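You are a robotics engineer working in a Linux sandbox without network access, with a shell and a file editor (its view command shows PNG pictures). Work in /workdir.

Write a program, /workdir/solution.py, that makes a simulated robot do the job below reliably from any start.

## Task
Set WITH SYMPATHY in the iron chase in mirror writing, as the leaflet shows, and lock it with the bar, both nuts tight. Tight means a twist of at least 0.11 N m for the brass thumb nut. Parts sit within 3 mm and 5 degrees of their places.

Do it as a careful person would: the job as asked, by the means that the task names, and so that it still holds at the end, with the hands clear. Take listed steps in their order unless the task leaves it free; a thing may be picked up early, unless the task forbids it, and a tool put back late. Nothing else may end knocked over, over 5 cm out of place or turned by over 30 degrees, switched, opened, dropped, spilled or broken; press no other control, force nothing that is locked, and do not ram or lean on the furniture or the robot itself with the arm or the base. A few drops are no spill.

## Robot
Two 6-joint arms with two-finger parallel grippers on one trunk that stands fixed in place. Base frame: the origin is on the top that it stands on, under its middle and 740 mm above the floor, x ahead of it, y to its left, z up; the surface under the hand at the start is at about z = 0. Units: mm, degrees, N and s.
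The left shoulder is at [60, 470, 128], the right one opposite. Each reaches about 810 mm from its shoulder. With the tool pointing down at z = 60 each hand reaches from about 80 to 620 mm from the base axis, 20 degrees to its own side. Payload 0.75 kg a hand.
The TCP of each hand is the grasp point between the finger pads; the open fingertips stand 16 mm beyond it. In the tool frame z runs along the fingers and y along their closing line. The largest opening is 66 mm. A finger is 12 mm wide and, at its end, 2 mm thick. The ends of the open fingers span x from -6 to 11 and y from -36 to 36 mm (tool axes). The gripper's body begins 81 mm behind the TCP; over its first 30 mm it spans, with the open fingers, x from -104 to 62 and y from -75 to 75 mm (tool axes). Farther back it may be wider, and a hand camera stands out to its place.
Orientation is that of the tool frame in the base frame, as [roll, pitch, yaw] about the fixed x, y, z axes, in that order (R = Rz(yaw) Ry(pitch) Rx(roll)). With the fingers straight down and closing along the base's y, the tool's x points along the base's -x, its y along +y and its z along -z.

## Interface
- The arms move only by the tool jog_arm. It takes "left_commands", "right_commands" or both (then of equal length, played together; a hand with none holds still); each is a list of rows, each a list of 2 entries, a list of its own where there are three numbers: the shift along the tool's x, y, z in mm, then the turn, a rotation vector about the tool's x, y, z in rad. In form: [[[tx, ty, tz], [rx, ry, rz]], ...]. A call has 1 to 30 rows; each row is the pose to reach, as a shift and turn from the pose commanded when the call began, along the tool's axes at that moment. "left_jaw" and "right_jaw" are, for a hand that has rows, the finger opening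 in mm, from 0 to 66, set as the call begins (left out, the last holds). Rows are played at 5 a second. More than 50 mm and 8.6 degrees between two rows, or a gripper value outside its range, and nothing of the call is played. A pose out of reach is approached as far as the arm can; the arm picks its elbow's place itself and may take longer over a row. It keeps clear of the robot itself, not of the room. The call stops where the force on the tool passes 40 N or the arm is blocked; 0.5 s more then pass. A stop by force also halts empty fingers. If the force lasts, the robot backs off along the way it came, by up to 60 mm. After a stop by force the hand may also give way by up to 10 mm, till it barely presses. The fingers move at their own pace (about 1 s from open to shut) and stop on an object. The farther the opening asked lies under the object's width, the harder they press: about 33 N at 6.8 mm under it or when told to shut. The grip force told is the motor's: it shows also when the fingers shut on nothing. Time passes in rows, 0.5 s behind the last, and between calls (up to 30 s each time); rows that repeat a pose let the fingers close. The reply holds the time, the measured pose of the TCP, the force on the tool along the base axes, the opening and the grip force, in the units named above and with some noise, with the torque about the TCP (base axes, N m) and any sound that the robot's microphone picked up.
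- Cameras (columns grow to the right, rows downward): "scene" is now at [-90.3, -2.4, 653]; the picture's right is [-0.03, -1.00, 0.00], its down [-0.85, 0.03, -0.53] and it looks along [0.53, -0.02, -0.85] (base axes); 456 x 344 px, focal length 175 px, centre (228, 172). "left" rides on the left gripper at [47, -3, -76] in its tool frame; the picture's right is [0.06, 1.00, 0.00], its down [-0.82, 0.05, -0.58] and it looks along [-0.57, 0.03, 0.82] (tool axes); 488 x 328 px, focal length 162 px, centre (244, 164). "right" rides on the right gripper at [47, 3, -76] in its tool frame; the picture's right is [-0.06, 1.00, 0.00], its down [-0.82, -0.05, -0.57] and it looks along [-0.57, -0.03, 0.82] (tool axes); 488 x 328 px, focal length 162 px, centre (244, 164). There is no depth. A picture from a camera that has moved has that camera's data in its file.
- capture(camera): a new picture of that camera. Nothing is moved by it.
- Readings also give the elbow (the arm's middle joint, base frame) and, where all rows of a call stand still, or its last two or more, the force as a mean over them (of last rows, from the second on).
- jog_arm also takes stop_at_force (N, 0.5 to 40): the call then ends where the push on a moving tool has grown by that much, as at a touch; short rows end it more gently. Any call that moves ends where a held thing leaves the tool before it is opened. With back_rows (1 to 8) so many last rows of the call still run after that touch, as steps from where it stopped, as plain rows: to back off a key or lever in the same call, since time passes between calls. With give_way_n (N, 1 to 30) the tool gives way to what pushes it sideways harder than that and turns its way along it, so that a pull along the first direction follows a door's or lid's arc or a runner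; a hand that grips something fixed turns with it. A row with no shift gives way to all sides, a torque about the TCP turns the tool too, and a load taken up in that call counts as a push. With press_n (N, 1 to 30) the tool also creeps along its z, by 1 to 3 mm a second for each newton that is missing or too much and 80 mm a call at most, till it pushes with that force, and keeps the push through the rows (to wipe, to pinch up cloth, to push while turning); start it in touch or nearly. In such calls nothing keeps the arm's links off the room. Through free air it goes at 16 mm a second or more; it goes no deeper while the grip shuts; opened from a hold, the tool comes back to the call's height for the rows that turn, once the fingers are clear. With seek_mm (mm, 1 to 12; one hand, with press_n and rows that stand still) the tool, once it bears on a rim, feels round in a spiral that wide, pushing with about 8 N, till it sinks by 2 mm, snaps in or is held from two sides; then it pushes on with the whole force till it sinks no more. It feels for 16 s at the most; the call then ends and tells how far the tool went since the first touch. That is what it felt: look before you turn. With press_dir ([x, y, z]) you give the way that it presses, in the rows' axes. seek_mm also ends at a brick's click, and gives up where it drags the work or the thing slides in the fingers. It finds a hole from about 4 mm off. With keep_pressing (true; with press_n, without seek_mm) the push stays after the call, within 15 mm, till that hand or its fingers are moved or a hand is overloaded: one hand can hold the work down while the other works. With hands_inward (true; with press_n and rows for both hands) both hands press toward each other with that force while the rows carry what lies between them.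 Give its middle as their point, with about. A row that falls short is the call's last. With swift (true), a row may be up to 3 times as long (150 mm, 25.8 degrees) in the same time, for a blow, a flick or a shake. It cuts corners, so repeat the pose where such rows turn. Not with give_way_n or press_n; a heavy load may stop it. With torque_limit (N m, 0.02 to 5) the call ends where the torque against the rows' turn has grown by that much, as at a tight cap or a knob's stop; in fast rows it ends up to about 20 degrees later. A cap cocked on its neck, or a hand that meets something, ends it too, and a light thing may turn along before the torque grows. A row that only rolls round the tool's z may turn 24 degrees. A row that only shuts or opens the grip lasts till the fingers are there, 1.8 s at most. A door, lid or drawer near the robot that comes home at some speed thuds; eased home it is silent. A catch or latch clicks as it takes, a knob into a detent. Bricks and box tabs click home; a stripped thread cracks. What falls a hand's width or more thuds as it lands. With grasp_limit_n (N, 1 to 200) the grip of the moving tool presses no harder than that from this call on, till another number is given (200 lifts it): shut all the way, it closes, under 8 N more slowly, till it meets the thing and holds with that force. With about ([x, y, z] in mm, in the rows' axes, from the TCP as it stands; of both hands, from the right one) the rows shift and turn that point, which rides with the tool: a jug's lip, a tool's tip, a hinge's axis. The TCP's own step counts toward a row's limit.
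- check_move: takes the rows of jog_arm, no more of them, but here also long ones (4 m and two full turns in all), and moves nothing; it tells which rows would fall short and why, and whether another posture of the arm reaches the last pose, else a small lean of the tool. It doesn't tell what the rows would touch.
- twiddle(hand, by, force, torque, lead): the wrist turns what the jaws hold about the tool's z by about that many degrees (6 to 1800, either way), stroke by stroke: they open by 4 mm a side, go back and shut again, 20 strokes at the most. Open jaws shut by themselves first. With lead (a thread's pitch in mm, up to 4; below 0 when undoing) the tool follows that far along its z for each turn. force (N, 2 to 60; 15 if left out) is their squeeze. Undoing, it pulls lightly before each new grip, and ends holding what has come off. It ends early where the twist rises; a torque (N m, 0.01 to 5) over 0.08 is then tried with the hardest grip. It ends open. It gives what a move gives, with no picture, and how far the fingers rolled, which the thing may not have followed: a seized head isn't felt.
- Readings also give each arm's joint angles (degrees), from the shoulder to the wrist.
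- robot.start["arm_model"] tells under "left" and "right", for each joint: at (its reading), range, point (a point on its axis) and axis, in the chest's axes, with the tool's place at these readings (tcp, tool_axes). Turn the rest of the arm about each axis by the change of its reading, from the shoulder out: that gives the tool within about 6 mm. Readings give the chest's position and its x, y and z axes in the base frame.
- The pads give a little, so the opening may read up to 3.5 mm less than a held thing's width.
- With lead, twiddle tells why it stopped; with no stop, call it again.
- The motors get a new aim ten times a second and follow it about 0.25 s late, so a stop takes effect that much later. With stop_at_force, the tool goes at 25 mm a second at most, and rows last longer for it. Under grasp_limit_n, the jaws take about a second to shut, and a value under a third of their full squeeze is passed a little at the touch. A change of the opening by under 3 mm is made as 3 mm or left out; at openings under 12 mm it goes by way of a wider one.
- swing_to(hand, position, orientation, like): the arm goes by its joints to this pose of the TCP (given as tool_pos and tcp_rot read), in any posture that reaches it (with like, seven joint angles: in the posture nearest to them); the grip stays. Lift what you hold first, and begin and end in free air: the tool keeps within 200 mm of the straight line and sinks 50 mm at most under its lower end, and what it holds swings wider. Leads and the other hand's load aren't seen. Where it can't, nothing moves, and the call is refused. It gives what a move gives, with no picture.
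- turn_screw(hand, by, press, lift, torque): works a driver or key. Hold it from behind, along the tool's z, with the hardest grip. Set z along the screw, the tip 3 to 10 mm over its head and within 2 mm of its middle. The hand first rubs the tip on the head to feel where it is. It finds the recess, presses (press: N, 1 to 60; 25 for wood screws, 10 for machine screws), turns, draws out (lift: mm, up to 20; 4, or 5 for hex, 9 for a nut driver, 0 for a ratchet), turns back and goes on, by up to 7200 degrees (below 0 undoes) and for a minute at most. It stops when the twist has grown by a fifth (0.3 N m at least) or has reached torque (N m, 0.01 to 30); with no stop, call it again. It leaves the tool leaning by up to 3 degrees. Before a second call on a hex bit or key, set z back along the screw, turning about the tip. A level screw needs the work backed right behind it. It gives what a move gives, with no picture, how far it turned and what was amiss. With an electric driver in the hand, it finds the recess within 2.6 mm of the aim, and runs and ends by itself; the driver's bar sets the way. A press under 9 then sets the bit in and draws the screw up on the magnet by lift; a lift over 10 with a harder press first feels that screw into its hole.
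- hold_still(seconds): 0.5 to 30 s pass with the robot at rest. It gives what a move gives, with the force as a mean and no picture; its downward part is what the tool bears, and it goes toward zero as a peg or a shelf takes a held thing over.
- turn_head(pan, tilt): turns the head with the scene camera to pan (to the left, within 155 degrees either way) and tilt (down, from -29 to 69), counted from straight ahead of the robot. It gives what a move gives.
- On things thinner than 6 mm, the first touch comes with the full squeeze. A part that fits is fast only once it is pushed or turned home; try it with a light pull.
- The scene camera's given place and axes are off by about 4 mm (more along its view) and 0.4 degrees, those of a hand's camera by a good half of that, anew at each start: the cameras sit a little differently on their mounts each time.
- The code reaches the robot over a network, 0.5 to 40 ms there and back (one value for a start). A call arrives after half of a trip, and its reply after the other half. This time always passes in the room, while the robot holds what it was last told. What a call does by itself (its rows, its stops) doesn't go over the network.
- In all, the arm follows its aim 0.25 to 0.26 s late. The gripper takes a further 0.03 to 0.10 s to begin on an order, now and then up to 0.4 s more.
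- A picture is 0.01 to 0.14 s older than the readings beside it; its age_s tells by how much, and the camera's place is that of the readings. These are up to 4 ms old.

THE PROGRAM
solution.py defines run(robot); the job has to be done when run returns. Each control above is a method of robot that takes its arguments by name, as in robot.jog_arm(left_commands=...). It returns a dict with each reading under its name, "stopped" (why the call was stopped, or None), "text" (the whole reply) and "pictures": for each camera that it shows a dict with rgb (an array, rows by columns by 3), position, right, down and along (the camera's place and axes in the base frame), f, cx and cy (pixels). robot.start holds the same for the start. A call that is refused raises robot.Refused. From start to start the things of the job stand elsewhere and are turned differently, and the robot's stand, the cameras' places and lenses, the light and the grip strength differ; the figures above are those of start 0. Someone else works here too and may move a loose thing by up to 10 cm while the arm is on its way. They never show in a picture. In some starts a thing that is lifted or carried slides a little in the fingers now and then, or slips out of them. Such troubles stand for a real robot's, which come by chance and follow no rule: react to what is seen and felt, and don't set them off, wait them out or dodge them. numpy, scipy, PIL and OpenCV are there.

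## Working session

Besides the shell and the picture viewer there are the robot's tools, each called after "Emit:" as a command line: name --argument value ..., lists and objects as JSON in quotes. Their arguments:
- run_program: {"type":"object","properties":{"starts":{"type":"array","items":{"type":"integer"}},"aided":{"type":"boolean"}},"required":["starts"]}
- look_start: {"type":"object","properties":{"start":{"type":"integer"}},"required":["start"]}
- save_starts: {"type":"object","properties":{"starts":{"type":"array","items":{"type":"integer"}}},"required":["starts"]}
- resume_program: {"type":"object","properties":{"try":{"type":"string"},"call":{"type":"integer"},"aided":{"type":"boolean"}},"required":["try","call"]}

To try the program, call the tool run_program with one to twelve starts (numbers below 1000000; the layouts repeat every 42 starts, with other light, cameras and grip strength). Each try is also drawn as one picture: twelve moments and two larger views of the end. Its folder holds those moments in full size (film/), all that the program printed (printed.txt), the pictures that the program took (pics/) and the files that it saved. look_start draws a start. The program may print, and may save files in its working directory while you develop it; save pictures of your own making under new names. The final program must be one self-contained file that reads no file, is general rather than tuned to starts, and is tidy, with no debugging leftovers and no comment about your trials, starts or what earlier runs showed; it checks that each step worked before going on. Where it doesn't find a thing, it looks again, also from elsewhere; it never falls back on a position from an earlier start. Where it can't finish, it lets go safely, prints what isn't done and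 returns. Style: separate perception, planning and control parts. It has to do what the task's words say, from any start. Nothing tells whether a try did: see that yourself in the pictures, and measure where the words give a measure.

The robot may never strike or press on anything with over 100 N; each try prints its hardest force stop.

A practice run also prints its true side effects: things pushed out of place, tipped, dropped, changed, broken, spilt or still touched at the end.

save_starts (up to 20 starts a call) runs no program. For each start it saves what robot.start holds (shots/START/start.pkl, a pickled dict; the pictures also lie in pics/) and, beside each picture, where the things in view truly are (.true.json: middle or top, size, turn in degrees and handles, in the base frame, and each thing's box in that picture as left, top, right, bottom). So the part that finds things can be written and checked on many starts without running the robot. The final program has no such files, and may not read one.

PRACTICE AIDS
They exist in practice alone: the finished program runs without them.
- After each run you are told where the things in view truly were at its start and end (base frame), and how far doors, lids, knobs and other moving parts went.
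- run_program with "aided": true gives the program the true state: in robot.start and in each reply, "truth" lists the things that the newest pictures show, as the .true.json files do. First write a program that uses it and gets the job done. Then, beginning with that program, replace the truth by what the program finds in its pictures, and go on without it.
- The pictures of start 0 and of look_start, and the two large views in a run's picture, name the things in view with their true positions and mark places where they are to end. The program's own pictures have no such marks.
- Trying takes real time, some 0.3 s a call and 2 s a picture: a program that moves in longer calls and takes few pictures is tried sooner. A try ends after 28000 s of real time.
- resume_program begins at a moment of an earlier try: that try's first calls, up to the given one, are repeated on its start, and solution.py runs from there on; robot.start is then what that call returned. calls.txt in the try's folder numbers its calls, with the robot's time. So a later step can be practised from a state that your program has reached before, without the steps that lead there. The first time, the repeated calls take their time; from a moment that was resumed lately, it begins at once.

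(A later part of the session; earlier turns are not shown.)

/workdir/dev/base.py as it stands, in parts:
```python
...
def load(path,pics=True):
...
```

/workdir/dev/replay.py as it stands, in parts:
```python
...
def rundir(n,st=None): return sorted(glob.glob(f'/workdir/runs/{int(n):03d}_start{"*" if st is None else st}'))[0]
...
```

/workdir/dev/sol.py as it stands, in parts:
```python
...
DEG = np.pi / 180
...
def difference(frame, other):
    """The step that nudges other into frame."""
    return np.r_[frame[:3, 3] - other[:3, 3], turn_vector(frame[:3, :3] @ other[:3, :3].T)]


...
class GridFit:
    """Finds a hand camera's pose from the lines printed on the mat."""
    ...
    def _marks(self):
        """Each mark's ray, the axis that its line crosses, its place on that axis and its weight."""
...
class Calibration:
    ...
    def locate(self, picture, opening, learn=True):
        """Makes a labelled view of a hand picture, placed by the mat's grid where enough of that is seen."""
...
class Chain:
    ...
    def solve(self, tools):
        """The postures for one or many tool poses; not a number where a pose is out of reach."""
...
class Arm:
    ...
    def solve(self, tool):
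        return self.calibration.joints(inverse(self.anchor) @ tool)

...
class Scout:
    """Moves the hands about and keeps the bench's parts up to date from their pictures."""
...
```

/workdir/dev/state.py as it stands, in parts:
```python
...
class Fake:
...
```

View /workdir/tmp/o.png

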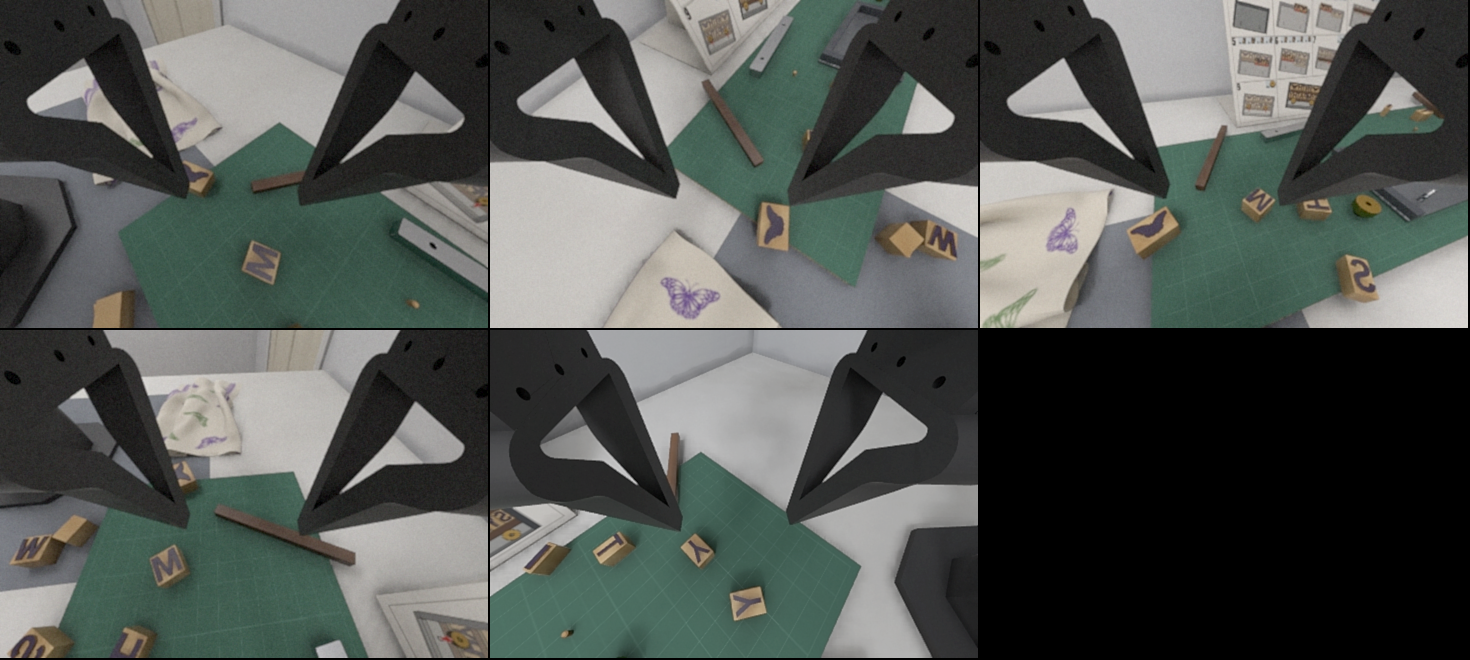

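```bash
cd /workdir; cat src/70_arm.py; cat dev/data.py | head -30; ls dev
```

```text
# ======================================================================================================
# Control
# ======================================================================================================

LEVERS = np.array([25.0, 25.0, 55.0])
DIP = 3 * DEG


class Trouble(Exception):
    """A step didn't go as planned."""


class Arm:
    """Moves one arm to true poses, allowing for its calibration and its joints' sag and friction."""

    def __init__(self, robot, name, base):
        self.robot, self.name = robot, name
        start, picture = robot.start, robot.start['pictures'][name]
        self.chain = Chain(start['arm_model'][name], start['chest position'])
        self.joints, self.opening = self.chain.solve(self.chain.start), start[name + '_opening']
        self.calibration = Calibration(self.chain, base, inverse(self.chain.start) @ reported_pose(picture),
                                       (picture['f'], picture['cx'], picture['cy']), self.joints)
        self.aim = self.joints.copy()
        self.bias = np.zeros(6)
        self.anchor = np.eye(4)
        self.reply = start
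        self.in_step = self.parked = False
        self.load = self.held = None

    def tool_at(self, joints):
        return self.anchor @ self.calibration.tool(joints)

    def tool(self):
        return self.tool_at(self.joints)

    def solve(self, tool):
        return self.calibration.joints(inverse(self.anchor) @ tool)

    def _read(self, reply):
        rotation = Rotation.from_euler('xyz', reply[self.name + '_tcp_rot'], degrees=True).as_matrix()
        joints = self.chain.solve(pose(rotation, reply[self.name + '_tool_pos']))
        self.joints = self.joints if np.isnan(joints).any() else joints
        self.opening, self.reply = reply[self.name + '_opening'], reply

    def _lag(self, joints, direction):
        """Where the joints come to rest, counted from their aim, after moving in these directions."""
        load = np.sin(joints[1])
        sag = np.array([0, 0.6 + 0.65 * load, 0.52, 0, -0.04, 0])
        friction = np.array([0.13, 0.44 + 0.47 * load, 0.38, 0.13, 0.19, 0.18])
        return (sag - direction * friction) * DEG + self.bias

    def resume_aim(self):
        """After a stop the commanded pose isn't known; this sets it anew where the arm stands."""
        aim = self.joints - self._lag(self.joints, 0)
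        frame = self.chain.forward(aim)
        angles = Rotation.from_matrix(frame[:3, :3]).as_euler('xyz', degrees=True)
        try:
            self._read(self.robot.swing_to(hand=self.name, position=frame[:3, 3].tolist(), orientation=angles.tolist(),
                                           like=self.reply[self.name + '_joint angles']))
            self.aim, self.in_step = aim, True
        except self.robot.Refused:
            pass

    def _rows(self, aims):
        """The rows for these aims; their turns run on past half a circle."""
        origin, rows, last = inverse(self.chain.forward(self.aim)), [], np.zeros(3)
        for aim in aims:
            step = origin @ self.chain.forward(aim)
            vector = turn_vector(step[:3, :3])
            last = min(vector, vector - 2 * np.pi * unit(vector), key=lambda choice: np.linalg.norm(choice - last))
            rows.append([step[:3, 3].tolist(), last.tolist()])
        return {self.name + '_commands': rows}

    def permits(self, path):
        """Asks the robot whether the hand stays well clear of its own arm on a path that folds that arm."""
        path = np.array(path)
        if (path[:, 2] + 0.35 * path[:, 4]).max() < 138 * DEG:
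            return True
        some = path[np.unique(np.linspace(0, len(path) - 1, 29).round().astype(int))] + np.array([0, 0, 1.2, 0, 0, 0]) * DEG
        try:
            return "the robot's body" not in self.robot.check_move(**self._rows(some))['text']
        except self.robot.Refused:
            return True

    def play(self, aims, **options):
        """Plays a list of joint aims as rows."""
        for first in range(0, len(aims), 30):
            batch = aims[first:first + 30]
            try:
                self._read(self.robot.jog_arm(**self._rows(batch), **options))
            except self.robot.Refused as refusal:
                raise Trouble(f'a move of the {self.name} arm was refused: {refusal}')
            self.aim = batch[-1]
            if self.reply['stopped'] or 'out of reach' in self.reply['text']:
                self.aim, self.in_step = self.joints, False
                raise Trouble(f"the {self.name} arm was stopped: {self.reply['stopped'] or 'out of reach'}")

    def follow(self, path, step=70.0, free=True, rest=0, **options):
        """Goes through the postures of a path, at most step mm a row, starting and ending gently."""
        if self.chain.slack(np.array(path)).min() < -6 * DEG:
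            raise Trouble(f'the {self.name} arm cannot reach that far')
        corners = [self.joints] + list(path)
        dense = np.vstack([np.linspace(a, b, 10, endpoint=False) for a, b in zip(corners, corners[1:])] + [corners[-1]])
        frames = [self.chain.forward(joints) for joints in dense]
        gaps = np.array([difference(b, a) for a, b in zip(frames, frames[1:])])
        lengths = np.maximum(np.linalg.norm(gaps[:, :3], axis=1), 230 * np.linalg.norm(gaps[:, 3:], axis=1))
        along = np.r_[0, np.cumsum(lengths + 1e-6)]
        count = int(np.ceil(along[-1] / step + 0.8))
        speeds = np.minimum(1, np.minimum(np.arange(1, count + 1) * 0.6, np.arange(count, 0, -1) * 0.4))
        marks = np.cumsum(speeds) / speeds.sum() * along[-1]
        postures = np.array([np.interp(marks, along, column) for column in dense.T]).T
        direction, aims = np.zeros(6), []
        for before, after in zip([self.joints] + list(postures), postures):
            direction = np.clip(direction + (after - before) / (0.08 * DEG), -1, 1)
            aims.append(after - self._lag(after, direction))
        self.play(aims + aims[-1:] * rest, swift=step > 22, **options)
        if free:
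            moved = np.abs(direction) > 0.9
            self.bias += 0.3 * moved * np.clip(self.joints - postures[-1], -0.5 * DEG, 0.5 * DEG)

    def line(self, target):
        """The postures along the straight way from the tool's pose to a target."""
        start = self.tool()
        gap = difference(target, start)
        count = 1 + int(max(np.linalg.norm(gap[:3]) / 15, np.linalg.norm(gap[3:]) / (8 * DEG)))
        return [self.solve(nudged(start, gap * i / count)) for i in range(1, count + 1)]

    def reach(self, target, step=20.0, **options):
        self.follow(self.line(target), step, **options)

    def creep(self, target, step=5.0):
        """A slow straight move that may end in touch with something."""
        self.reach(target, step, free=False, stop_at_force=22)

    def miss(self, target, give=0.0, joints=None):
        """How far the tool is from a pose; heights within give count as right."""
        gap = difference(target, self.tool_at(self.joints if joints is None else joints))
        return max(np.hypot(np.linalg.norm(gap[:2]), max(abs(gap[2]) - give, 0)), np.linalg.norm(gap[3:] * LEVERS))

    def _correction(self, target, tolerance, give):
        """A posture near enough to a pose, if it can be by moving the wrist alone, whose joints are the finest."""
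        tool, weights = self.tool(), np.r_[1, 1, 1 / (1 + give / tolerance), LEVERS]
        slopes = np.array([difference(self.tool_at(self.joints + step), tool) * weights for step in np.eye(6) * 1e-4]) / 1e-4
        for coarse in ([], [0], [2], [1], [0, 2], [0, 1], [0, 1, 2]):
            goal, used = self.joints.copy(), coarse + [3, 4, 5]
            goal[used] += np.linalg.lstsq(slopes[used].T, difference(target, tool) * weights, rcond=None)[0]
            if self.miss(target, 0.8 * give, goal) < 0.7 * tolerance:
                break
        return goal

    def settle(self, target, tolerance, give=0.5, tries=6):
        """Closes in on a near pose: joints that are well off are made to slip, the others to creep."""
        for _ in range(tries):
            if self.miss(target, give) < tolerance:
                break
            goal = self._correction(target, tolerance, give)
            push = np.clip((goal - self.joints) / (0.1 * DEG), -1, 1)
            kick, rest = goal - self._lag(goal, push), goal - self._lag(goal, 0)
            before = self.joints  #dev
            self.play([(self.aim + kick) / 2, kick, kick, (kick + rest) / 2, rest, rest])
            self.bias += 0.3 * (np.abs(push) == 1) * np.clip(self.joints - goal, -0.3 * DEG, 0.3 * DEG)
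            rep(self, f'      settle {(goal - before) / DEG} {(self.joints - before) / DEG}', target)  #dev
        return self.miss(target, give)

    def set_jaw(self, width):
        """Moves the fingers while the joints are aimed so that they neither press nor slip."""
        if not self.in_step:
            self.resume_aim()
        rest = self.joints - self._lag(self.joints, 0)
        self.play([(self.aim + rest) / 2, rest])
        self.play([rest] * 2, **{self.name + '_jaw': float(np.clip(width, 0, 66))})

    def roll_range(self):
        """How far the wrist can roll each way where it stands."""
        ends = []
        for limit in (-165 * DEG, 165 * DEG):
            paths = [np.linspace(self.joints, np.r_[self.joints[:5], angle], 20)
                     for angle in np.linspace(limit, self.joints[5], 10)]
            ends.append(next(filter(self.permits, paths), paths[-1])[-1, 5])
        return ends

    def twist(self):
        """The torque on the wrist's roll in N m, from how far that joint trails its aim, less its friction."""
        return 0.145 * ((self.aim[5] - self.joints[5]) / DEG - 0.4)

    def look(self):
        """Takes a hand picture; where the mat places it, that also corrects the tool's pose nearby."""
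        picture = self.robot.capture(camera=self.name)['pictures'][self.name]
        view = self.calibration.locate(picture, self.opening, self.load is None)
        self.joints = view.joints
        self.anchor = view.frame @ inverse(self.calibration.tool(view.joints) @ self.calibration.mount)
        if self.load:
            self.load.frame = self.tool() @ self.held
        self.robot.note('view', hand=self.name, frame=view.frame, lens=view.lens, located=view.located, kind=KIND[0], mount=self.calibration.mount, opening=self.opening)  #dev
        return view
import sys; sys.path.insert(0,'/workdir/dev')
from sol import *
from base import load
import glob,pickle,os
np.set_printoptions(precision=2,suppress=True,linewidth=200)
def dataset(d):
    L=load(d); st=L[0][2]; views=[]; fingers=[]; calib={}; last=None
    yc=None
    for n,k,r in L:
        if n=='capture': last=r['pictures'].get(k['camera'])
        if n=='note:view':
            v=View(last['rgb'],k['frame'],k['lens']); v.hand=k['hand']; v.kind=k['kind']; v.located=k['located']; v.opening=k.get('opening',66.); v.mount=k.get('mount'); views.append(v)
        if n=='note:fingers': fingers.append(dict(k,rgb=last['rgb']))
        if n=='note:calib': calib[k['hand']]=k
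    for v in views:
        if v.mount is None and v.hand in calib: v.mount=calib[v.hand]['mount']
    yc=min((-65,-15,35,85,135,235),key=lambda y:abs(y-find_y(st)))
    truth=[dict(t,centre=np.array(t['centre'])-[340,yc,0]) for t in st.get('truth',[])]
    return dict(views=views,fingers=fingers,calib=calib,truth=truth,yc=yc,start=st)
def find_y(st):
    return [t for t in st['truth'] if 'chase' in t['name']][0]['centre'][1]
def ortho(v,x0,x1,y0,y1,z,s=6):
    xs=np.arange(x1,x0,-1/s); ys=np.arange(y1,y0,-1/s)
    P=np.stack([*np.meshgrid(xs,ys,indexing='ij'),np.full((len(xs),len(ys)),z)],-1)
    uv=(v.project(P)-.5).astype(np.float32)
    return cv2.remap(v.rgb,uv[...,0],uv[...,1],cv2.INTER_CUBIC)
def montage(ims,cols,out):
    h=max(i.shape[0] for i in ims);w=max(i.shape[1] for i in ims)
    ims=[cv2.copyMakeBorder(np.ascontiguousarray(i),0,h-i.shape[0]+2,0,w-i.shape[1]+2,0) for i in ims]
    while len(ims)%cols: ims.append(np.zeros_like(ims[0]))
__pycache__
base.py
build.sh
crop.py
data.py
devhead.py
e_disc.py
ed.py
efit.py
grid.py
lg.sh
ov.sh
plot.py
replay.py
sol.py
state.py
x_bar0.py
x_close.py
x_drop.py
x_fine.py
x_hold.py
x_nut0.py
x_probe.py
x_push.py
x_survey.py
xlib.py
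```

```bash
cd /workdir; cat dev/state.py dev/sol.py; for r in 028 030 031; do for d in runs/${r}_start*; do echo -n "$(basename $d | sed s/_start/:/) "; for h in left right; do echo -n "$h $(grep -c "view $h.*False" $d/dev.txt)/$(grep -c "view $h" $d/dev.txt) "; done; echo "chaseFalse $(grep -c 'chase False' $d/dev.txt)/$(grep -c -E 'chase (True|False)' $d/dev.txt)"; done; done
```

```text
# state(run,start,t=None): Scout+Setter of the current code in the state that a run had at its last fill() before clock t
import sys,os,pickle,importlib.util; sys.path.insert(0,'/workdir/dev')
from replay import *
def snap(st):
    sc=st.scout
    return dict(clock=max(a.reply['clock'] for a in sc.arms), base=sc.planner.base,
      parts=[dict(name=p.shape.name,frame=p.frame.copy(),match=p.match,flat=p.flat,set=p.set,sure=p.sure,studies=p.studies) for p in sc.bench.parts],
      filled=[sc.bench.parts.index(p) if p in sc.bench.parts else None for p in st.filled],
      arms=[dict(values=a.calibration.values.copy(),joints=a.joints.copy(),aim=a.aim.copy(),anchor=a.anchor.copy(),parked=a.parked) for a in sc.arms],
      failures=[(a.name,f) for a,f in sc.planner.failures])
def states(run,start):
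    d=rundir(run,start); S=[k['state'] for n,k,r in load(d,False) if n=='note:state']
    if S: return S
    f=f'/workdir/tmp/st_{run}_{start}.pkl'
    if not os.path.exists(f):
        sp=importlib.util.spec_from_file_location('old',d+'/solution.py'); m=importlib.util.module_from_spec(sp); sp.loader.exec_module(m)
        m.Logged=lambda r:r; fill=m.Setter.fill
        def f2(s,i): S.append(snap(s)); return fill(s,i)
        m.Setter.fill=f2
        try: m.run(Replay(d))
        except Exception as e: print('replay end',repr(e))
        pickle.dump(S,open(f,'wb'))
    return pickle.load(open(f,'rb'))
class Fake:
    class Refused(Exception): pass
    def __init__(s,start): s.start=start; s.checks=0
    def check_move(s,**k): s.checks+=1; return {'text':'ok'}
    def note(s,*a,**k): pass
SH={s.name:s for s in [*sol.BLOCKS.values(),sol.STRIP,sol.BAR,sol.NUT,sol.CHASE]}
def state(run,start,t=1e9,k=None):
    S=states(run,start); s=S[k] if k is not None else [x for x in S if x['clock']<=t][-1]
    sc=sol.Scout(Fake(load(rundir(run,start))[0][2]))
    for q in s['parts']:
        p=sol.Part(SH[q['name']],q['frame']); p.__dict__.update({a:b for a,b in q.items() if a not in('name','frame')}); sc.bench.parts.append(p)
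    for a,q in zip(sc.arms,s['arms']):
        a.calibration.values=q['values']; a.calibration._unpack(); a.joints,a.aim,a.anchor,a.parked=q['joints'],q['aim'],q['anchor'],q['parked']
    sc.planner.failures=[(sc.arms[n=='right'],f) for n,f in s['failures']]
    st=sol.Setter(sc); st.filled=[None if i is None else sc.bench.parts[i] for i in s['filled']]
    return sc,st
"""Sets WITH SYMPATHY in the iron chase in mirror writing and locks it with the bar and both nuts.

All places are in the mat's frame: origin on the table under the mat's middle, x away from the robot,
z up; lengths in mm, angles in rad. The file has four parts: shapes, perception, planning and control.
"""
import collections
import contextlib
import copy
import functools
import itertools

import cv2
import numpy as np
from scipy import ndimage
from scipy.spatial.transform import Rotation

DEG = np.pi / 180
UP = np.array([0.0, 0.0, 1.0])


# ======================================================================================================
# Shapes
# ======================================================================================================

def rx(a):
    c, s = np.cos(a), np.sin(a)
    return np.array([[1, 0, 0], [0, c, -s], [0, s, c]])


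def ry(a):
    c, s = np.cos(a), np.sin(a)
    return np.array([[c, 0, s], [0, 1, 0], [-s, 0, c]])


def rz(a):
    c, s = np.cos(a), np.sin(a)
    return np.array([[c, -s, 0], [s, c, 0], [0, 0, 1]])


def turn(vector):
    return cv2.Rodrigues(np.array(vector, float))[0]


def turn_vector(rotation):
    return Rotation.from_matrix(rotation).as_rotvec()


def pose(rotation=None, position=(0, 0, 0)):
    result = np.eye(4)
    if rotation is not None:
        result[:3, :3] = rotation
    result[:3, 3] = position
    return result


def shift(x=0.0, y=0.0, z=0.0):
    return pose(position=(x, y, z))


def inverse(frame):
    return pose(frame[:3, :3].T, -frame[:3, :3].T @ frame[:3, 3])


def apply(frame, points):
    return np.asarray(points) @ frame[:3, :3].T + frame[:3, 3]


def nudged(frame, step):
    """The frame shifted by step[:3] and turned about its own origin by step[3:6], in outer axes."""
    return pose(turn(step[3:6]) @ frame[:3, :3], frame[:3, 3] + step[:3])


def difference(frame, other):
    """The step that nudges other into frame."""
    return np.r_[frame[:3, 3] - other[:3, 3], turn_vector(frame[:3, :3] @ other[:3, :3].T)]


def heading(frame):
    return np.arctan2(frame[1, 0], frame[0, 0])


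def lean(frame):
    return np.arccos(np.clip(frame[2, 2], -1, 1))


def unit(vectors):
    return vectors / np.maximum(np.linalg.norm(vectors, axis=-1, keepdims=True), 1e-9)


def lattice(*axes):
    return np.stack(np.meshgrid(*axes, indexing='ij'), -1).reshape(-1, len(axes))


def tool_down(yaw, tilt=0.0):
    """Tool axes with the fingers down and the camera looking along yaw; tilt leans the tips that way."""
    return rz(yaw) @ ry(np.pi - tilt)


MAT_HALF = np.array([139.0, 399.0])
MAT_TOP = 11.0
GRID_PITCH = 20.0

HIDDEN, MAT, PLAIN, STEEL, WOOD, BRASS = range(6)
ANY_TINT, REDDER, YELLOWER, DARKER = np.array([[0, 0, 0], [1, -1, 0], [0.5, 0.5, -1], [-0.3, -0.3, -0.3]])

# Sizes are those of the outlines in a picture; the rounded edges make the wood a little larger than that.
BLOCK_DEPTH, BLOCK_HEIGHT, GLYPH_HEIGHT, ROUNDING = 29.8, 23.0, 2.4, 0.25
BLOCK_WIDTHS = {'butterfly': 44.4, 'W': 28.9, 'I': 11.7, 'T': 18.9, 'H': 21.9,
                'S': 17.9, 'Y': 20.85, 'M': 27.0, 'P': 19.5, 'A': 22.85}
ROWS = (['butterfly', *'WITH', 'butterfly'], [*'SYMPATHY'])

# The mirrored glyphs as x, y pairs, clockwise, holes counter-clockwise; of a symmetric one the right half.
GLYPHS = {
    'butterfly': ['1.8 5.1 7.5 8.5 12.7 9.9 17.4 10.1 19.7 8.4 18.7 5.7 13.7 1.7 10.4 -2.7 9 -6.9 3 -9.4'],
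    'W': ['2.1 12.2 5.7 -3.5 8.9 12.2 12.6 12.2 7.8 -12.2 3.5 -12.2 0.1 4'],
    'I': ['2.7 12.3 2.7 -12.3'],
    'T': ['8 12.5 8 8.4 2 8.4 2 -12.3'],
    'H': ['4.9 2.6 4.9 12.3 9.4 12.3 9.4 -12.3 4.9 -12.3 4.9 -1.8'],
    'Y': ['0.1 2.6 4.4 12.3 8.8 12.3 2 -2.2 2 -12.3'],
    'M': ['0.1 -5 5.6 12.2 11.7 12.2 11.7 -12.1 7.7 -12.1 7.7 5 1.7 -12.1'],
    'A': ['2.3 12.3 9.9 -12.3 5.6 -12.3 3.9 -6.4', '2.6 -2.1 0.1 6.5'],
    'S': ['-0.5 12.2 3.6 11.4 5.8 8.8 6.4 4.5 4.9 0.7 -2.2 -2.9 -3.6 -5.4 -2.4 -8 0.2 -8.6 2.2 -7.9 3.3 -5.5 7.1 -5.5 '
          '5.4 -10.3 1.3 -12.4 -4 -11.7 -6.7 -8.9 -7.6 -5 -6.1 -0.6 1.3 3.2 2.8 5.5 1.9 7.9 -1.5 8.4 -3.2 5.9 -6.8 5.9 '
          '-4.9 10.7'],
    'P': ['7.9 12.3 7.9 -12.3 3.8 -12.3 3.8 -3.2 -1.5 -3.2 -4.8 -2.3 -7.1 0.5 -7.9 4.6 -7.1 8.7 -4.8 11.5 -1.5 12.3',
          '3.8 8.2 -1.3 8.2 -3.2 6.8 -3.7 4.6 -3.2 2.3 -1.3 0.9 3.8 0.9'],
}

# The chase's x axis points to its closed wall; heights count from its middle.
CHASE_HALF = np.array([65.2, 99.1, 9.3])
CHASE_BACK, CHASE_SIDE, CHASE_FLOOR = 52.6, 86.4, -3.0
STUD_X, STUD_Y, STUD_TOP, THREAD = -47.5, 55.0, 20.7, 5.7
STRIP_HALF = np.array([6.75, 85.25, 6.4])
BAR_HALF = np.array([11.0, 85.5, 7.5])
NUT_HALF = np.array([12.8, 12.8, 10.5])


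def rectangle(x, y):
    return np.array([[x, y], [x, -y], [-x, -y], [-x, y]])


def circle(radius, sides, centre=(0, 0)):
    angles = np.arange(sides) * 2 * np.pi / sides
    return np.c_[np.sin(angles), np.cos(angles)] * radius / np.cos(np.pi / sides) ** 0.5 + centre


def edge(start, end, first, second, outward, tint, least=0.02):
    """Samples of an edge that shows where both normals face the eye, with more of the tint on its inner side."""
    length = np.linalg.norm(end - start)
    count = int(np.ceil(length / (2.5 + length / 40))) if length > 1 else 0
    places = (np.arange(count)[:, None] + 0.5) / max(count, 1)
    places = 0.5 + (places - 0.5) * max(1 - 1.5 / (length + 1e-9), 0)
    rest = np.r_[(end - start) / max(count, 1), first, second, outward, tint, least]
    return np.c_[start + (end - start) * places, np.tile(rest, (count, 1))]


def sides_of(polygon):
    corners = np.c_[polygon, np.zeros(len(polygon))]
    ends = np.roll(corners, -1, axis=0)
    normals = unit(np.cross(UP, ends - corners))
    return zip(corners, ends, normals, np.roll(normals, 1, axis=0))


def prism(polygon, low, high, tint, crease=ANY_TINT):
    """The outline and the creases of an upright prism."""
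    edges = []
    for start, end, side, before in sides_of(polygon):
        meetings = [(start + high * UP, end + high * UP, UP, side), (start + low * UP, end + low * UP, -UP, side),
                    (start + low * UP, start + high * UP, before, side)]
        for a, b, first, second in meetings:
            edges += [edge(a, b, first, -second, second, tint, 0), edge(a, b, -first, second, first, tint, 0)]
            if first @ second < 0.5:
                edges.append(edge(a, b, first, second, second, crease, 0.15))
    return edges


def relief(polygon, low, high, tint, up=UP):
    """The outline of a figure that stands out of a face, or lies in it."""
    return [edge(start + height * UP, end + height * UP, up, sign * side, side, tint, 0)
            for start, end, side, _ in sides_of(polygon) for height, sign in ((low, 1), (high, -1))]


class Shape:
    """A part's size, colour class, tone within that class (0 is dark), edges and solid boxes (centre and half size)."""

    def __init__(self, name, half, colour, tone, edges, boxes=None):
        self.name, self.half, self.colour, self.tone = name, np.array(half, float), colour, tone
        self.boxes = np.array([(np.zeros(3), half)] if boxes is None else boxes, float)
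        self.corners = lattice(*[(-1, 1)] * 3) * self.half
        self.edges = np.vstack(edges)


def block_shape(name):
    half = np.array([BLOCK_WIDTHS[name], BLOCK_DEPTH, BLOCK_HEIGHT]) / 2
    shoulder = half[2] - GLYPH_HEIGHT
    outlines = [np.array(text.split(), float).reshape(-1, 2) for text in GLYPHS[name]]
    outlines = [np.vstack([line, line[::-1] * (-1, 1)]) if line[:, 0].min() > 0 else line for line in outlines]
    edges = prism(rectangle(*half[:2]), -half[2], shoulder, YELLOWER)
    edges += [part for line in outlines for part in relief(line, shoulder, half[2], -YELLOWER)]
    shape = Shape(name, half, WOOD, 0.95, edges, [(-GLYPH_HEIGHT / 2 * UP, half - GLYPH_HEIGHT / 2 * UP)])
    canvas = np.zeros((32 * 8, 48 * 8), np.float32)
    cv2.fillPoly(canvas, [np.round((line + (24, 16)) * 8 - 0.5).astype(np.int32) for line in outlines], 1)
    shape.ink = cv2.resize(cv2.GaussianBlur(canvas, (0, 0), 10), (48, 32), interpolation=cv2.INTER_AREA).T.ravel()
    return shape


def chase_shape():
    x, y, z = CHASE_HALF
    rim = np.array([[x, y], [x, -y], [-x, -y], [-x, -CHASE_SIDE], [CHASE_BACK, -CHASE_SIDE],
                    [CHASE_BACK, CHASE_SIDE], [-x, CHASE_SIDE], [-x, y]])
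    edges = []
    for index, (start, end, side, _) in enumerate(sides_of(rim)):
        outer = index not in (3, 4, 5)
        edges += [edge(start + z * UP, end + z * UP, UP, -side, side, REDDER if outer else ANY_TINT),
                  edge(start + z * UP, end + z * UP, UP, side, side, ANY_TINT, 0.15)]
        foot = -z * UP if outer else CHASE_FLOOR * UP
        edges.append(edge(start + foot, end + foot, UP, side, side, ANY_TINT, 0.15))
    lip = np.array([[-x, -CHASE_SIDE, CHASE_FLOOR], [-x, CHASE_SIDE, CHASE_FLOOR]])
    edges.append(edge(*lip, UP, UP, np.array([-1, 0, 0]), ANY_TINT))
    wall = (y - CHASE_SIDE) / 2
    boxes = [((0, 0, (CHASE_FLOOR - z) / 2), (x, y, (CHASE_FLOOR + z) / 2)), ((x - wall, 0, 0), (wall, y, z))]
    for sign in (-1, 1):
        boxes += [((0, sign * (y - wall), 0), (x, wall, z)), ((STUD_X, sign * STUD_Y, STUD_TOP - 12), (3, 3, 12))]
    return Shape('chase', CHASE_HALF, STEEL, 0, edges, boxes)


def bar_shape():
    edges = prism(rectangle(*BAR_HALF[:2]), -BAR_HALF[2], BAR_HALF[2], ANY_TINT)
    for sign, face in itertools.product((-1, 1), (-1, 1)):
        edges += relief(circle(3.3, 10, (0, sign * STUD_Y)), face * BAR_HALF[2], face * BAR_HALF[2], DARKER, face * UP)
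    return Shape('bar', BAR_HALF, STEEL, 1, edges)


def nut_shape():
    radius, _, top = NUT_HALF
    edges = prism(circle(radius, 24), top - 12, top, YELLOWER, YELLOWER) + prism(circle(7, 16), -top, top - 12, ANY_TINT)
    for face in (-1, 1):
        edges += relief(circle(3, 10), face * top, face * top, DARKER, face * UP)
    head = [((0, 0, top - 6), (x * radius, y * radius, 6)) for x, y in ((1, 0.4), (0.75, 0.75), (0.4, 1))]
    return Shape('nut', NUT_HALF, BRASS, 1, edges, head + [((0, 0, 0), (5, 5, top))])


BLOCKS = {name: block_shape(name) for name in BLOCK_WIDTHS}
STRIP = Shape('strip', STRIP_HALF, WOOD, 0.38, prism(rectangle(*STRIP_HALF[:2]), -STRIP_HALF[2], STRIP_HALF[2], REDDER))
CHASE, BAR, NUT = chase_shape(), bar_shape(), nut_shape()

# A finger's outline as the hand camera sees it, in tool axes; y counts from the half opening.
TIP = np.array([3.8, 0.0, 16.1])
FINGER = np.array([[-17.1, 4.5, -28.9], [-1.25, 0.1, 16.1], [8.85, 0.1, 16.1], [8.85, 2.1, 15], [14.5, 14.55, -13],
                   [29, 16, -47.5], [29, 90, -47.5], [-9, 90, -90], [-40, 10, -90]])


def fingers_shape(opening):
    edges = []
    for side in (-1, 1):
        outline = (FINGER + (0, opening / 2, 0)) * (1, side, 1)
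        for index, outward in ((0, (0, -side, 0)), (1, (0, -side, 0)), (3, (1, 0, 1))):
            edges.append(edge(*outline[index:index + 2], -UP, -UP, np.array(outward), DARKER))
    return Shape('fingers', np.zeros(3), HIDDEN, 0, edges)


class Part:
    """A thing of the job and its pose."""

    def __init__(self, shape, frame):
        self.shape, self.frame = shape, frame
        self.match = self.gain = self.support = 0.0
        self.views, self.information = [], None
        self.flat = self.set = self.sure = False
        self.studies = 0

    @property
    def centre(self):
        return self.frame[:3, 3]

    @property
    def corners(self):
        return apply(self.frame, self.shape.corners)

    def solids(self):
        return [(self.frame @ shift(*centre), half) for centre, half in self.shape.boxes]


def box_points(low, high, spacing, radius):
    """Points on a box's surface, each with the room that it needs."""
    points = lattice(*[np.linspace(a, b, int(np.ceil((b - a) / spacing)) + 1) for a, b in zip(low, high)])
    points = points[(np.isclose(points, low) | np.isclose(points, high)).any(1)]
    return np.c_[points, np.full(len(points), radius)]


@functools.lru_cache
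def hand_points(opening):
    """The fingers at an opening, and the rail, camera, bracket and wrist behind them, in tool axes."""
    half = opening / 2
    finger = [box_points((-1.25 - 0.36 * back, half + 0.1 * back, TIP[2] - back),
                         (8.85 + 0.3 * back, half + 2 + 0.45 * back, TIP[2] - back + 1e-3), 4 + back / 4, back / 25)
              for back in (0, 3, 6, 10, 15, 20, 26, 33, 41, 50, 62)]
    finger = np.vstack(finger + [box_points((-28, half + 8, -81), (29, half + 40, -47), 20, 4)])
    body = [((-25, -77, -110), (25, 77, -81)), ((25, -25, -100), (65, 25, -76)),
            ((-110, -30, -150), (-55, 30, -102)), ((-40, -50, -220), (40, 50, -110))]
< truncated lines 340-2204 >
...nut_height(self, arm, index):
        """How far a started nut is seen to be above the bar. One that isn't on its stud is looked for."""
        view, nut = arm.look(), self.started[index][0]
        self.scout.check_chase(view)
        seen = fit_edges(Part(NUT, nut.frame), [view], self.bench.around(nut), (5, 3, 2, 1.5), (0.3, 0.3, 4, 1e-4, 1e-4, 1e-4))
        say('    nut', seen.match, self.offset(seen, index) * DD)  #dev
        if seen.match < 0.45:
            del self.started[index]
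            self.scout.lose(nut, nut.centre)
            raise Trouble('the nut is not on its stud')
        return self.offset(seen, index)[2]

    def _grip_nut(self, arm):
        arm.set_jaw(0)
        if arm.opening < 23:
            arm.set_jaw(NUT_OPENING)
            raise Trouble('the grip on the nut failed')

    def _hold_nut(self, index, yaw):
        """The tool's pose on a started nut, which has sunk by the thread's pitch of 1 mm for each turn."""
        nut, turned = self.started[index]
        nut.frame = self.bench.chase.frame @ shift(z=max(THREAD - turned / (2 * np.pi), 0)) @ SLOTS[index].frame
        return nut.frame @ pose(rz(yaw)) @ NUT_HOLD

    def _swivel(self, arm, index, angle, **options):
        """Takes the hand clockwise round a nut's axis. Returns the last pose aimed at."""
        start = heading(inverse(self._hold_nut(index, 0) @ inverse(NUT_HOLD)) @ arm.tool() @ inverse(NUT_HOLD))
        tools = [self._hold_nut(index, start - part) for part in np.linspace(0, angle, 2 + int(abs(angle) / (15 * DEG)))[1:]]
        arm.follow([arm.solve(tool) for tool in tools], 70, free=False, **options)
        return tools[-1]

    def _stroke(self, arm, index, end):
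        """Turns a gripped nut till the wrist's roll is at an end, by small steps near the bar. True if it is tight."""
        twists = [0.0]
        while arm.joints[5] < end - 3 * DEG:
            start, free_run = arm.joints[5], THREAD * 2 * np.pi - self.started[index][1]
            angle = min(end - start, max(free_run, (4 if twists[-1] > 0.05 else 10) * DEG))
            goal = self._swivel(arm, index, angle, **({'torque_limit': 0.15} if angle > 20 * DEG else {}))
            self.started[index][1] += arm.joints[5] - start
            twists.append(arm.twist())
            rep(arm, f'      turn {self.started[index][1] / DEG:.0f} tw {twists[-1]:.2f} {arm.reply[arm.name + "_torque"][2]}', goal)  #dev
            if twists[-1] > 0.24 or max(twists[:-3], default=0) > max(0.13, max(twists[-3:]) - 0.01):
                return True
        return False

    def turn_nut(self, arm, index):
        """Screws down the nut between the fingers, stroke by stroke."""
        low, high = arm.roll_range()
        say('    range', low / DEG, high / DEG, arm.joints / DEG)  #dev
        try:
            while not self._stroke(arm, index, high):
                if self.started[index][1] > 10 * 2 * np.pi:
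                    raise Trouble('the nut does not get tight')
                arm.set_jaw(NUT_OPENING)
                goal = self._swivel(arm, index, low - arm.joints[5])
                rep(arm, '    back', goal)  #dev
                arm.settle(goal, 1.2, 1.5, 3)
                self._grip_nut(arm)
                rep(arm, '    shut', goal)  #dev
        finally:
            arm.set_jaw(NUT_OPENING)
        self.scout.back_off(arm)
        if self._nut_height(arm, index) < 4:
            self.mark_set(self.started[index][0], index)

    def strangers(self, index):
        """The loose parts that lie in or on the chase, save one that is in the place to be filled next."""
        return [part for part in self.bench.loose if within(part, self.bench.chase)
                and not (part.shape is SLOTS[index].shape and self.is_placed(part, index))]

    def fill(self, index):
        """Does the next step toward having a slot filled. What doesn't belong in the chase is taken out first."""
        slot, strangers = SLOTS[index], self.strangers(index)
        if index in self.started:
            return self.resume_nut(self.started[index][0], index)
        loose = [part for part in self.bench.loose if part.shape is slot.shape]
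        for part in loose:
            if self.is_placed(part, index):
                return {STRIP: self.push_strip, NUT: self.resume_nut}.get(slot.shape, self.mark_set)(part, index)
        others = [part for part in strangers if part not in loose or self.in_doubt]
        clearing = next(filter(None, map(self.planner.relay, others)), None)
        parts = [part for part in loose if part in strangers] or [part for part in loose if part.sure] or loose
        if clearing or set(others) - set(loose):
            self.carry(clearing, index, others[0])
        elif parts:
            goals = [self.bench.chase.frame @ slot.frame @ turned for turned in symmetries(slot.shape)]
            self.carry(self.planner.next_move(parts, goals), index, parts[0])
        else:
            self.look_for(slot.shape, index)

    def carry(self, move, index, wanted=None):
        """Makes a move. Without one, the part that is wanted may not lie as it is thought to."""
        if move is None:
            if wanted:
                self.scout.study(wanted)
            raise Trouble('no way was found to grip a part')
        part, arm, entry = move.part, move.pick.arm, move.part.frame @ move.pick.grasp.entry
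        say(f'move {index} {desc(part)} {arm.name} cost {move.cost:.1f} open {move.pick.opening} tilt {lean(entry @ pose(ry(np.pi))) / DEG:.0f} roll {move.pick.grasp.roll / DEG:.0f}', 'direct' if move.rest is None else move.target[:3, 3])  #dev
        target = inverse(self.bench.chase.frame) @ move.target
        try:
            self.take(move)
            if move.rest is not None:
                return self.lay_down(arm, move.target, move.rest)
            if part.shape is NUT:
                return self.set_nut(arm, index, target)
            {STRIP: self.set_strip, BAR: self.set_bar}.get(part.shape, self.set_block)(arm, index, target)
            place = self.bench.chase.frame @ target
            self.check_rest(arm, part, shift(*(part.centre - place[:3, 3])[:2]) @ place)
            self.in_doubt |= not self.is_placed(part, index)
        except Trouble as trouble:
            say('trouble', trouble)  #dev
            self.planner.failures.append((arm, entry))
            if arm.load:
                self.in_doubt |= move.rest is None
                self.put_back(arm)
            raise

    def put_back(self, arm):
        """After trouble, lays what a hand still holds on the mat, or looks for what it has lost."""
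        part = arm.load
        for _ in range(3):
            with contextlib.suppress(Trouble):
                arm.set_jaw(0)
                if arm.opening < 5:
                    break
                self.scout.back_off(arm)
                move = self.planner.unload(arm)
                if move:
                    self.lay_down(arm, move.target, move.rest)
            if not arm.load:
                return
        place = arm.tool()[:3, 3]
        self.empty_hand(arm)
        self.scout.lose(part, place)

    def empty_hand(self, arm):
        """Lowers what a hand may hold straight down, lets go of it and backs off."""
        if arm.load and arm.opening > 5:
            bottom = apply(arm.tool() @ arm.held, arm.load.shape.corners)[:, 2].min()
            with contextlib.suppress(Trouble):
                arm.creep(shift(z=self.bench.level(arm.tool()[:3, 3]) - bottom) @ arm.tool())
        if arm.load:
            arm.load = None
            arm.set_jaw(arm.opening + 10)
        self.scout.back_off(arm)

    def look_for(self, shape, index):
        """Looks closer at the parts that may have been misread, turns them up, or else looks everywhere."""
        doubtful = [part for part in self.bench.loose if part.shape.colour == shape.colour == WOOD
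                    and (not part.sure or len(self.bench.of(part.shape)) > NEEDED[part.shape])]
        part = min(doubtful, key=lambda part: (part.studies, -part.match), default=None)
        if part and part.studies < 2:
            self.scout.study(part)
        elif part and not part.sure and part.studies < 4 and part.match > 0.55 and lean(part.frame) > 45 * DEG:
            part.studies += 1
            self.carry(self.planner.relay(part), index)
        else:
            self.scout.survey(self.scout.LOW, self.scout.HIGH)

    def is_home(self, index, views):
        """Whether the views show a set part in its place. A strip is hidden by what follows it."""
        part = self.filled[index]
        if part.shape is STRIP and self.filled[index + 1]:
            return True
        seen, views = Part(part.shape, part.frame), views_of(views, part.corners, 4)
        self.bench.parts[self.bench.parts.index(part)] = seen
        self.bench.refit(seen, views)
        legible = legibility(seen, views, self.bench.around(seen)) if part.shape.name in BLOCKS else 1
        self.bench.parts[self.bench.parts.index(seen)] = part
        say('    home', index, desc(seen), f'l{legible:.2f}', *self.strays(seen, index))  #dev
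        home = seen.match > 0.42 and legible > 0.3 and (self.is_packed if part.shape is STRIP else self.is_placed)(seen, index)
        part.frame = seen.frame if home else part.frame
        return home

    def faults(self):
        """Looks the chase over, twice if need be. Returns the filled slots whose parts aren't right."""
        views, faults = [], [index for index, part in enumerate(self.filled) if part]
        for _ in range(2):
            views = self.scout.view_chase(views)
            faults = [index for index in faults if not self.is_home(index, views)]
            if not faults:
                break
        return faults

    def mend(self):
        """While no nut is on, takes a part that isn't right, and all that was set after it, for loose again."""
        self.in_doubt, faults = False, self.faults()
        say('mend', faults)  #dev
        if faults and not self.started:
            undone = list(filter(None, self.filled[faults[0]:]))
            self.filled[faults[0]:] = [None] * (len(SLOTS) - faults[0])
            for part in undone:
                part.set = False
            self.scout.study(undone[0])

    def work(self):
        """Fills the slots in their order; the chase is looked over before it is locked and when things go wrong."""
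        steps = collections.Counter()
        for k in range(START[0]): self.filled[k] = False  #dev
        while None in self.filled:
            index = self.filled.index(None)
            self.scout.arms[0].robot.note('state', state=snap(self))  #dev
            if index >= STOP[0]: return  #dev
            steps[index] += 1
            if steps[index] > 24:
                raise Trouble(f'the {SLOTS[index].shape.name} could not be set')
            try:
                self.mend() if self.in_doubt and not self.strangers(index) or steps[index] % 8 == 0 else self.fill(index)
            except Trouble as trouble:
                say('TROUBLE', trouble)  #dev
                for arm in self.scout.arms:
                    with contextlib.suppress(Trouble):
                        self.empty_hand(arm)


def run(robot):
    robot = Logged(robot)  #dev
    scout, undone = None, range(len(SLOTS))
    try:
        scout = Scout(robot)
        scout.take_stock()
        setter = Setter(scout)
        try:
            setter.work()
        finally:
            undone = [index for index, part in enumerate(setter.filled) if not part]
        undone += setter.faults()
    except Trouble as trouble:
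        print('Stopped:', trouble)
    for arm in scout.arms if scout else ():
        with contextlib.suppress(Trouble):
            scout.park(arm)
    print('Not in place: ' + ', '.join(SLOTS[index].shape.name for index in undone) if undone else 'Set and locked.')


import sys, time, pickle, os
sys.path.insert(0, '/workdir/dev')
from base import Logged
np.set_printoptions(precision=2, suppress=True, linewidth=200)
cv2.setNumThreads(1)
_log = open('dev.txt' if '/runs/' in os.getcwd() else os.environ.get('DEVLOG', '/dev/null'), 'w', buffering=1)
KIND, STOP, START, DD = ["survey"], [99], [0], np.array([1, 1, 1, 57.3, 57.3, 57.3])
def say(*a): print(*a, file=_log)
def desc(p): return f"{p.shape.name}({p.centre[0]:.1f},{p.centre[1]:.1f},{p.centre[2]:.1f}) y{heading(p.frame)/DEG:.0f} t{lean(p.frame)/DEG:.0f} m{p.match:.2f} g{p.gain:.0f} v{len(p.views)}{'F' * p.flat}{'?' * (not p.sure)}"
def rep(a, label, T):
    r = a.reply; t = a.tool()
    say(label, 't', r['clock'], (difference(t, T) * DD).round(1), 'F', r[a.name + '_wrist_force'], 'o', r[a.name + '_opening'], r[a.name + '_grasp_force'])
def snap(st):
    sc=st.scout
    return dict(clock=max(a.reply['clock'] for a in sc.arms), base=sc.planner.base,
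      parts=[dict(name=p.shape.name,frame=p.frame.copy(),match=p.match,flat=p.flat,set=p.set,sure=p.sure,studies=p.studies) for p in sc.bench.parts],
      filled=[sc.bench.parts.index(p) if p in sc.bench.parts else None for p in st.filled],
      arms=[dict(values=a.calibration.values.copy(),joints=a.joints.copy(),aim=a.aim.copy(),anchor=a.anchor.copy(),parked=a.parked) for a in sc.arms],
      failures=[(a.name,f) for a,f in sc.planner.failures])
028:100 left 0/17 right 1/17 chaseFalse 0/57
028:101 left 0/18 right 0/7 chaseFalse 0/6
028:102 left 0/230 right 0/92 chaseFalse 0/6
028:103 left 0/23 right 0/13 chaseFalse 0/40
028:104 left 0/22 right 0/16 chaseFalse 0/37
028:105 left 0/26 right 0/11 chaseFalse 0/6
028:106 left 0/19 right 0/9 chaseFalse 0/48
028:107 left 0/15 right 0/25 chaseFalse 0/28
028:108 left 0/15 right 0/11 chaseFalse 0/28
028:110 left 0/32 right 0/10 chaseFalse 0/50
028:111 left 0/13 right 0/15 chaseFalse 0/30
028:112 left 1/25 right 0/13 chaseFalse 0/49
030:113 left 0/10 right 0/36 chaseFalse 0/69
030:114 left 0/48 right 0/39 chaseFalse 0/114
030:115 left 0/16 right 0/25 chaseFalse 0/56
030:116 left 1/35 right 0/14 chaseFalse 0/64
030:117 left 0/25 right 0/13 chaseFalse 0/58
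030:118 left 1/26 right 0/18 chaseFalse 0/61
030:119 left 0/42 right 0/23 chaseFalse 0/72
030:120 left 0/48 right 0/56 chaseFalse 0/64
030:121 left 0/27 right 0/25 chaseFalse 1/60
030:122 left 1/62 right 0/34 chaseFalse 0/89
030:123 left 0/31 right 0/10 chaseFalse 0/87
030:124 left 2/273 right 0/142 chaseFalse 0/69
031:125 left 2/289 right 0/230 chaseFalse 0/121
031:126 left 0/75 right 0/43 chaseFalse 0/76
031:127 left 2/113 right 0/57 chaseFalse 0/120
031:128 left 1/99 right 1/31 chaseFalse 0/76
031:129 left 0/63 right 0/9 chaseFalse 0/95
031:130 left 0/224 right 0/45 chaseFalse 0/154
031:131 left 0/67 right 0/29 chaseFalse 0/94
031:132 left 1/228 right 0/143 chaseFalse 0/91
031:134 left 67/182 right 1/167 chaseFalse 23/77
031:135 left 0/206 right 1/229 chaseFalse 0/126
031:136 left 0/43 right 0/34 chaseFalse 0/81
031:137 left 0/67 right 0/11 chaseFalse 0/87
```

```bash
cd /workdir; cat > dev/e_loc.py <<'E'
# e_loc.py run start hand n : re-runs the calibration on a run's pictures
import sys; sys.path.insert(0,'/workdir/dev')
from state import *
def pictures(run,start,hand):
    L=load(rundir(run,start)); out=[]
    for n,k,r in L:
        if n=='capture': last=r['pictures'].get(k['camera'])
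        if n=='note:view' and k['hand']==hand: out.append((last,k['opening'],k['kind']!='held',k))
    return L[0][2],out
def fresh(st,hand):
    sc=sol.Scout(Fake(st)); return sc.arms[hand=='right'].calibration
if __name__=='__main__':
    st,P=pictures(*sys.argv[1:4]); c=fresh(st,sys.argv[3])
    ref=sol.GridFit.refine
    def refine(s,e,cov):
        r=ref(s,e,cov); rays,axis,place,w=s._marks(); d=np.abs((place%20)-10); err=difference(s.view.frame,e)
        print('  marks',len(s.pixels),'w>0',(w>0).sum(),'near line',round(w[d<.6].sum()/w.sum(),2),'count',r[0],'chi',round(err@np.linalg.solve(cov/4,err),1),err*sol.DD,end=' ')
        return r
    sol.GridFit.refine=refine
    for p,o,learn,k in P[:int(sys.argv[4])]:
        v=c.locate(p,o,learn); print(v.located,v.frame[:3,3].round(0))
    print(c.values[:6]/DEG,c.values[12:15],c.values[15:18]/DEG,c.values[18:21],c.values[21:24]/DEG,c.values[24:])
E
python3 dev/e_loc.py 31 134 left 36
```

```text
  marks 2000 w>0 1539 near line 0.75 count 486 chi 3.8 [13.51  2.55  1.86 -1.9   0.75 -0.19] True [-36. 278. 211.]
  marks 2000 w>0 1381 near line 0.49 count 357 chi 188.3 [-19.9   -0.93  -0.39   0.41   0.47  -0.1 ] False [ 14. 422. 217.]
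  marks 2000 w>0 1643 near line 0.72 count 543 chi 451.1 [-20.38  -1.12   0.18   0.25   0.05   0.04] False [-115.  347.  200.]
  marks 2000 w>0 1680 near line 0.75 count 541 chi 420.0 [-20.56   0.22   0.11   0.18  -0.34   0.13] False [ 55. 224. 208.]
  marks 2000 w>0 1280 near line 0.41 count 354 chi 3.2 [ 0.16 -1.4   0.48  0.33  0.42 -0.05] True [-144.  412.  204.]
  marks 2000 w>0 1351 near line 0.45 count 358 chi 0.3 [-0.04 -0.49 -0.03 -0.    0.01 -0.09] True [-144.  310.  202.]
  marks 2000 w>0 1376 near line 0.4 count 366 chi 4.5 [ 1.19 -0.05  1.79 -0.19  0.24  0.12] True [-194.  192.  205.]
  marks 2000 w>0 1740 near line 0.7 count 533 chi 486.5 [-20.13   1.64   0.46  -0.16   0.04  -0.01] False [-118.  171.  203.]
  marks 2000 w>0 1580 near line 0.67 count 485 chi 284.7 [-20.44  -0.23  -0.85   0.08  -0.1    0.24] False [ 81.  69. 202.]
  marks 888 w>0 542 near line 0.33 count 122 chi 3.5 [-1.48 -0.71 -1.59  0.09  0.13  0.12] True [134. 518. 179.]
  marks 2000 w>0 1439 near line 0.55 count 421 chi 8.3 [-1.97  1.27  0.12 -0.23 -0.32 -0.03] True [162. 355. 204.]
  marks 2000 w>0 1653 near line 0.73 count 558 chi 409.9 [-20.9   -0.63  -0.09   0.15   0.13  -0.01] False [108.  82. 201.]
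  marks 2000 w>0 1392 near line 0.73 count 337 chi 4.3 [-0.02  1.4  -0.86  0.4   0.14 -0.04] True [-58. 396. 102.]
  marks 2000 w>0 1408 near line 0.61 count 252 chi 2.2 [-1.09  0.34 -0.    0.11  0.14  0.01] True [-214.  361.  123.]
  marks 2000 w>0 1351 near line 0.72 count 309 chi 1.2 [ 0.38 -0.35 -0.08 -0.02 -0.21 -0.11] True [-118.  211.  101.]
  marks 2000 w>0 1432 near line 0.75 count 436 chi 2.7 [-0.69  0.06 -0.82 -0.03 -0.07 -0.09] True [  3. 253. 100.]
  marks 2000 w>0 1507 near line 0.72 count 391 chi 4.2 [-0.11  0.52 -0.9  -0.27  0.06 -0.  ] True [ 46. 244. 100.]
  marks 1535 w>0 948 near line 0.4 count 0 chi 490.9 [-17.06   1.07   0.9    0.41   1.9   -0.02] False [-98.  74.  99.]
  marks 1295 w>0 723 near line 0.47 count 0 chi 467.1 [-16.93   1.2    0.86   0.37   2.1    0.03] False [-103.   78.  100.]
  marks 2000 w>0 1596 near line 0.79 count 485 chi 2.6 [ 0.23 -0.33 -0.04  0.16 -0.03 -0.24] True [ 53. 267. 102.]
  marks 2000 w>0 1325 near line 0.69 count 426 chi 10.9 [-0.17 -0.72 -0.05  0.63 -0.12 -0.  ] True [-97. 306. 102.]
  marks 2000 w>0 1572 near line 0.77 count 463 chi 3.4 [-0.15 -0.79 -0.83  0.21 -0.08  0.06] True [ -7.  97. 102.]
  marks 1236 w>0 852 near line 0.57 count 89 chi 566.8 [-11.48   0.21   0.57   0.21   3.19   0.  ] False [-135.  314.  169.]
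  marks 2000 w>0 1536 near line 0.7 count 342 chi 638.8 [-20.28  -0.1    0.24   0.14  -0.07   0.02] False [ -5. -65. 165.]
  marks 2000 w>0 1573 near line 0.72 count 427 chi 667.2 [-20.71  -0.03   0.04   0.07  -0.2    0.01] False [ -9. -65. 173.]
  marks 2000 w>0 1685 near line 0.87 count 523 chi 2.6 [ 0.63  0.34 -0.76  0.03  0.08  0.06] True [  2. 359. 169.]
  marks 2000 w>0 1543 near line 0.67 count 413 chi 5.5 [-1.21 -0.03 -0.2   0.08 -0.29  0.  ] True [ -7.  25. 165.]
  marks 2000 w>0 1737 near line 0.84 count 528 chi 2.3 [-0.26 -0.52 -0.22  0.12 -0.19  0.05] True [ 30. 187. 171.]
  marks 2000 w>0 1657 near line 0.8 count 489 chi 0.7 [ 0.22 -0.24  0.02  0.09 -0.09 -0.  ] True [ 28. 188. 168.]
  marks 2000 w>0 1322 near line 0.66 count 355 chi 721.2 [-19.56   0.22   0.42  -0.06   0.23  -0.02] False [-71.  13. 163.]
  marks 2000 w>0 1542 near line 0.8 count 463 chi 770.5 [-20.7    0.18  -0.06  -0.04   0.17  -0.06] False [-12.  79. 163.]
  marks 2000 w>0 1696 near line 0.84 count 501 chi 2.4 [ 0.15 -0.73 -0.2   0.17 -0.07 -0.03] True [ 29. 190. 169.]
  marks 2000 w>0 1563 near line 0.69 count 459 chi 2.1 [-0.69  0.22 -0.06  0.03 -0.18  0.01] True [ -6.  28. 167.]
  marks 2000 w>0 1575 near line 0.67 count 398 chi 3.7 [-0.87  0.08 -0.14  0.15 -0.22  0.01] True [  1.  22. 171.]
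  marks 2000 w>0 1822 near line 0.91 count 636 chi 9.2 [-1.53 -0.63  0.49 -0.07 -0.29  0.01] True [ 70. 311. 171.]
  marks 2000 w>0 1443 near line 0.71 count 313 chi 778.7 [-19.45   0.16   0.53   0.05   0.09   0.03] False [-38. -40. 160.]
[ 0.98 -0.04 -0.07 -1.28 -0.52  1.67] [ 8.76 -0.3   0.31] [-0.2   0.23  0.11] [-2.68 -0.27  1.95] [-0.09  0.23 -0.05] [0.91 0.01 0.11]
```

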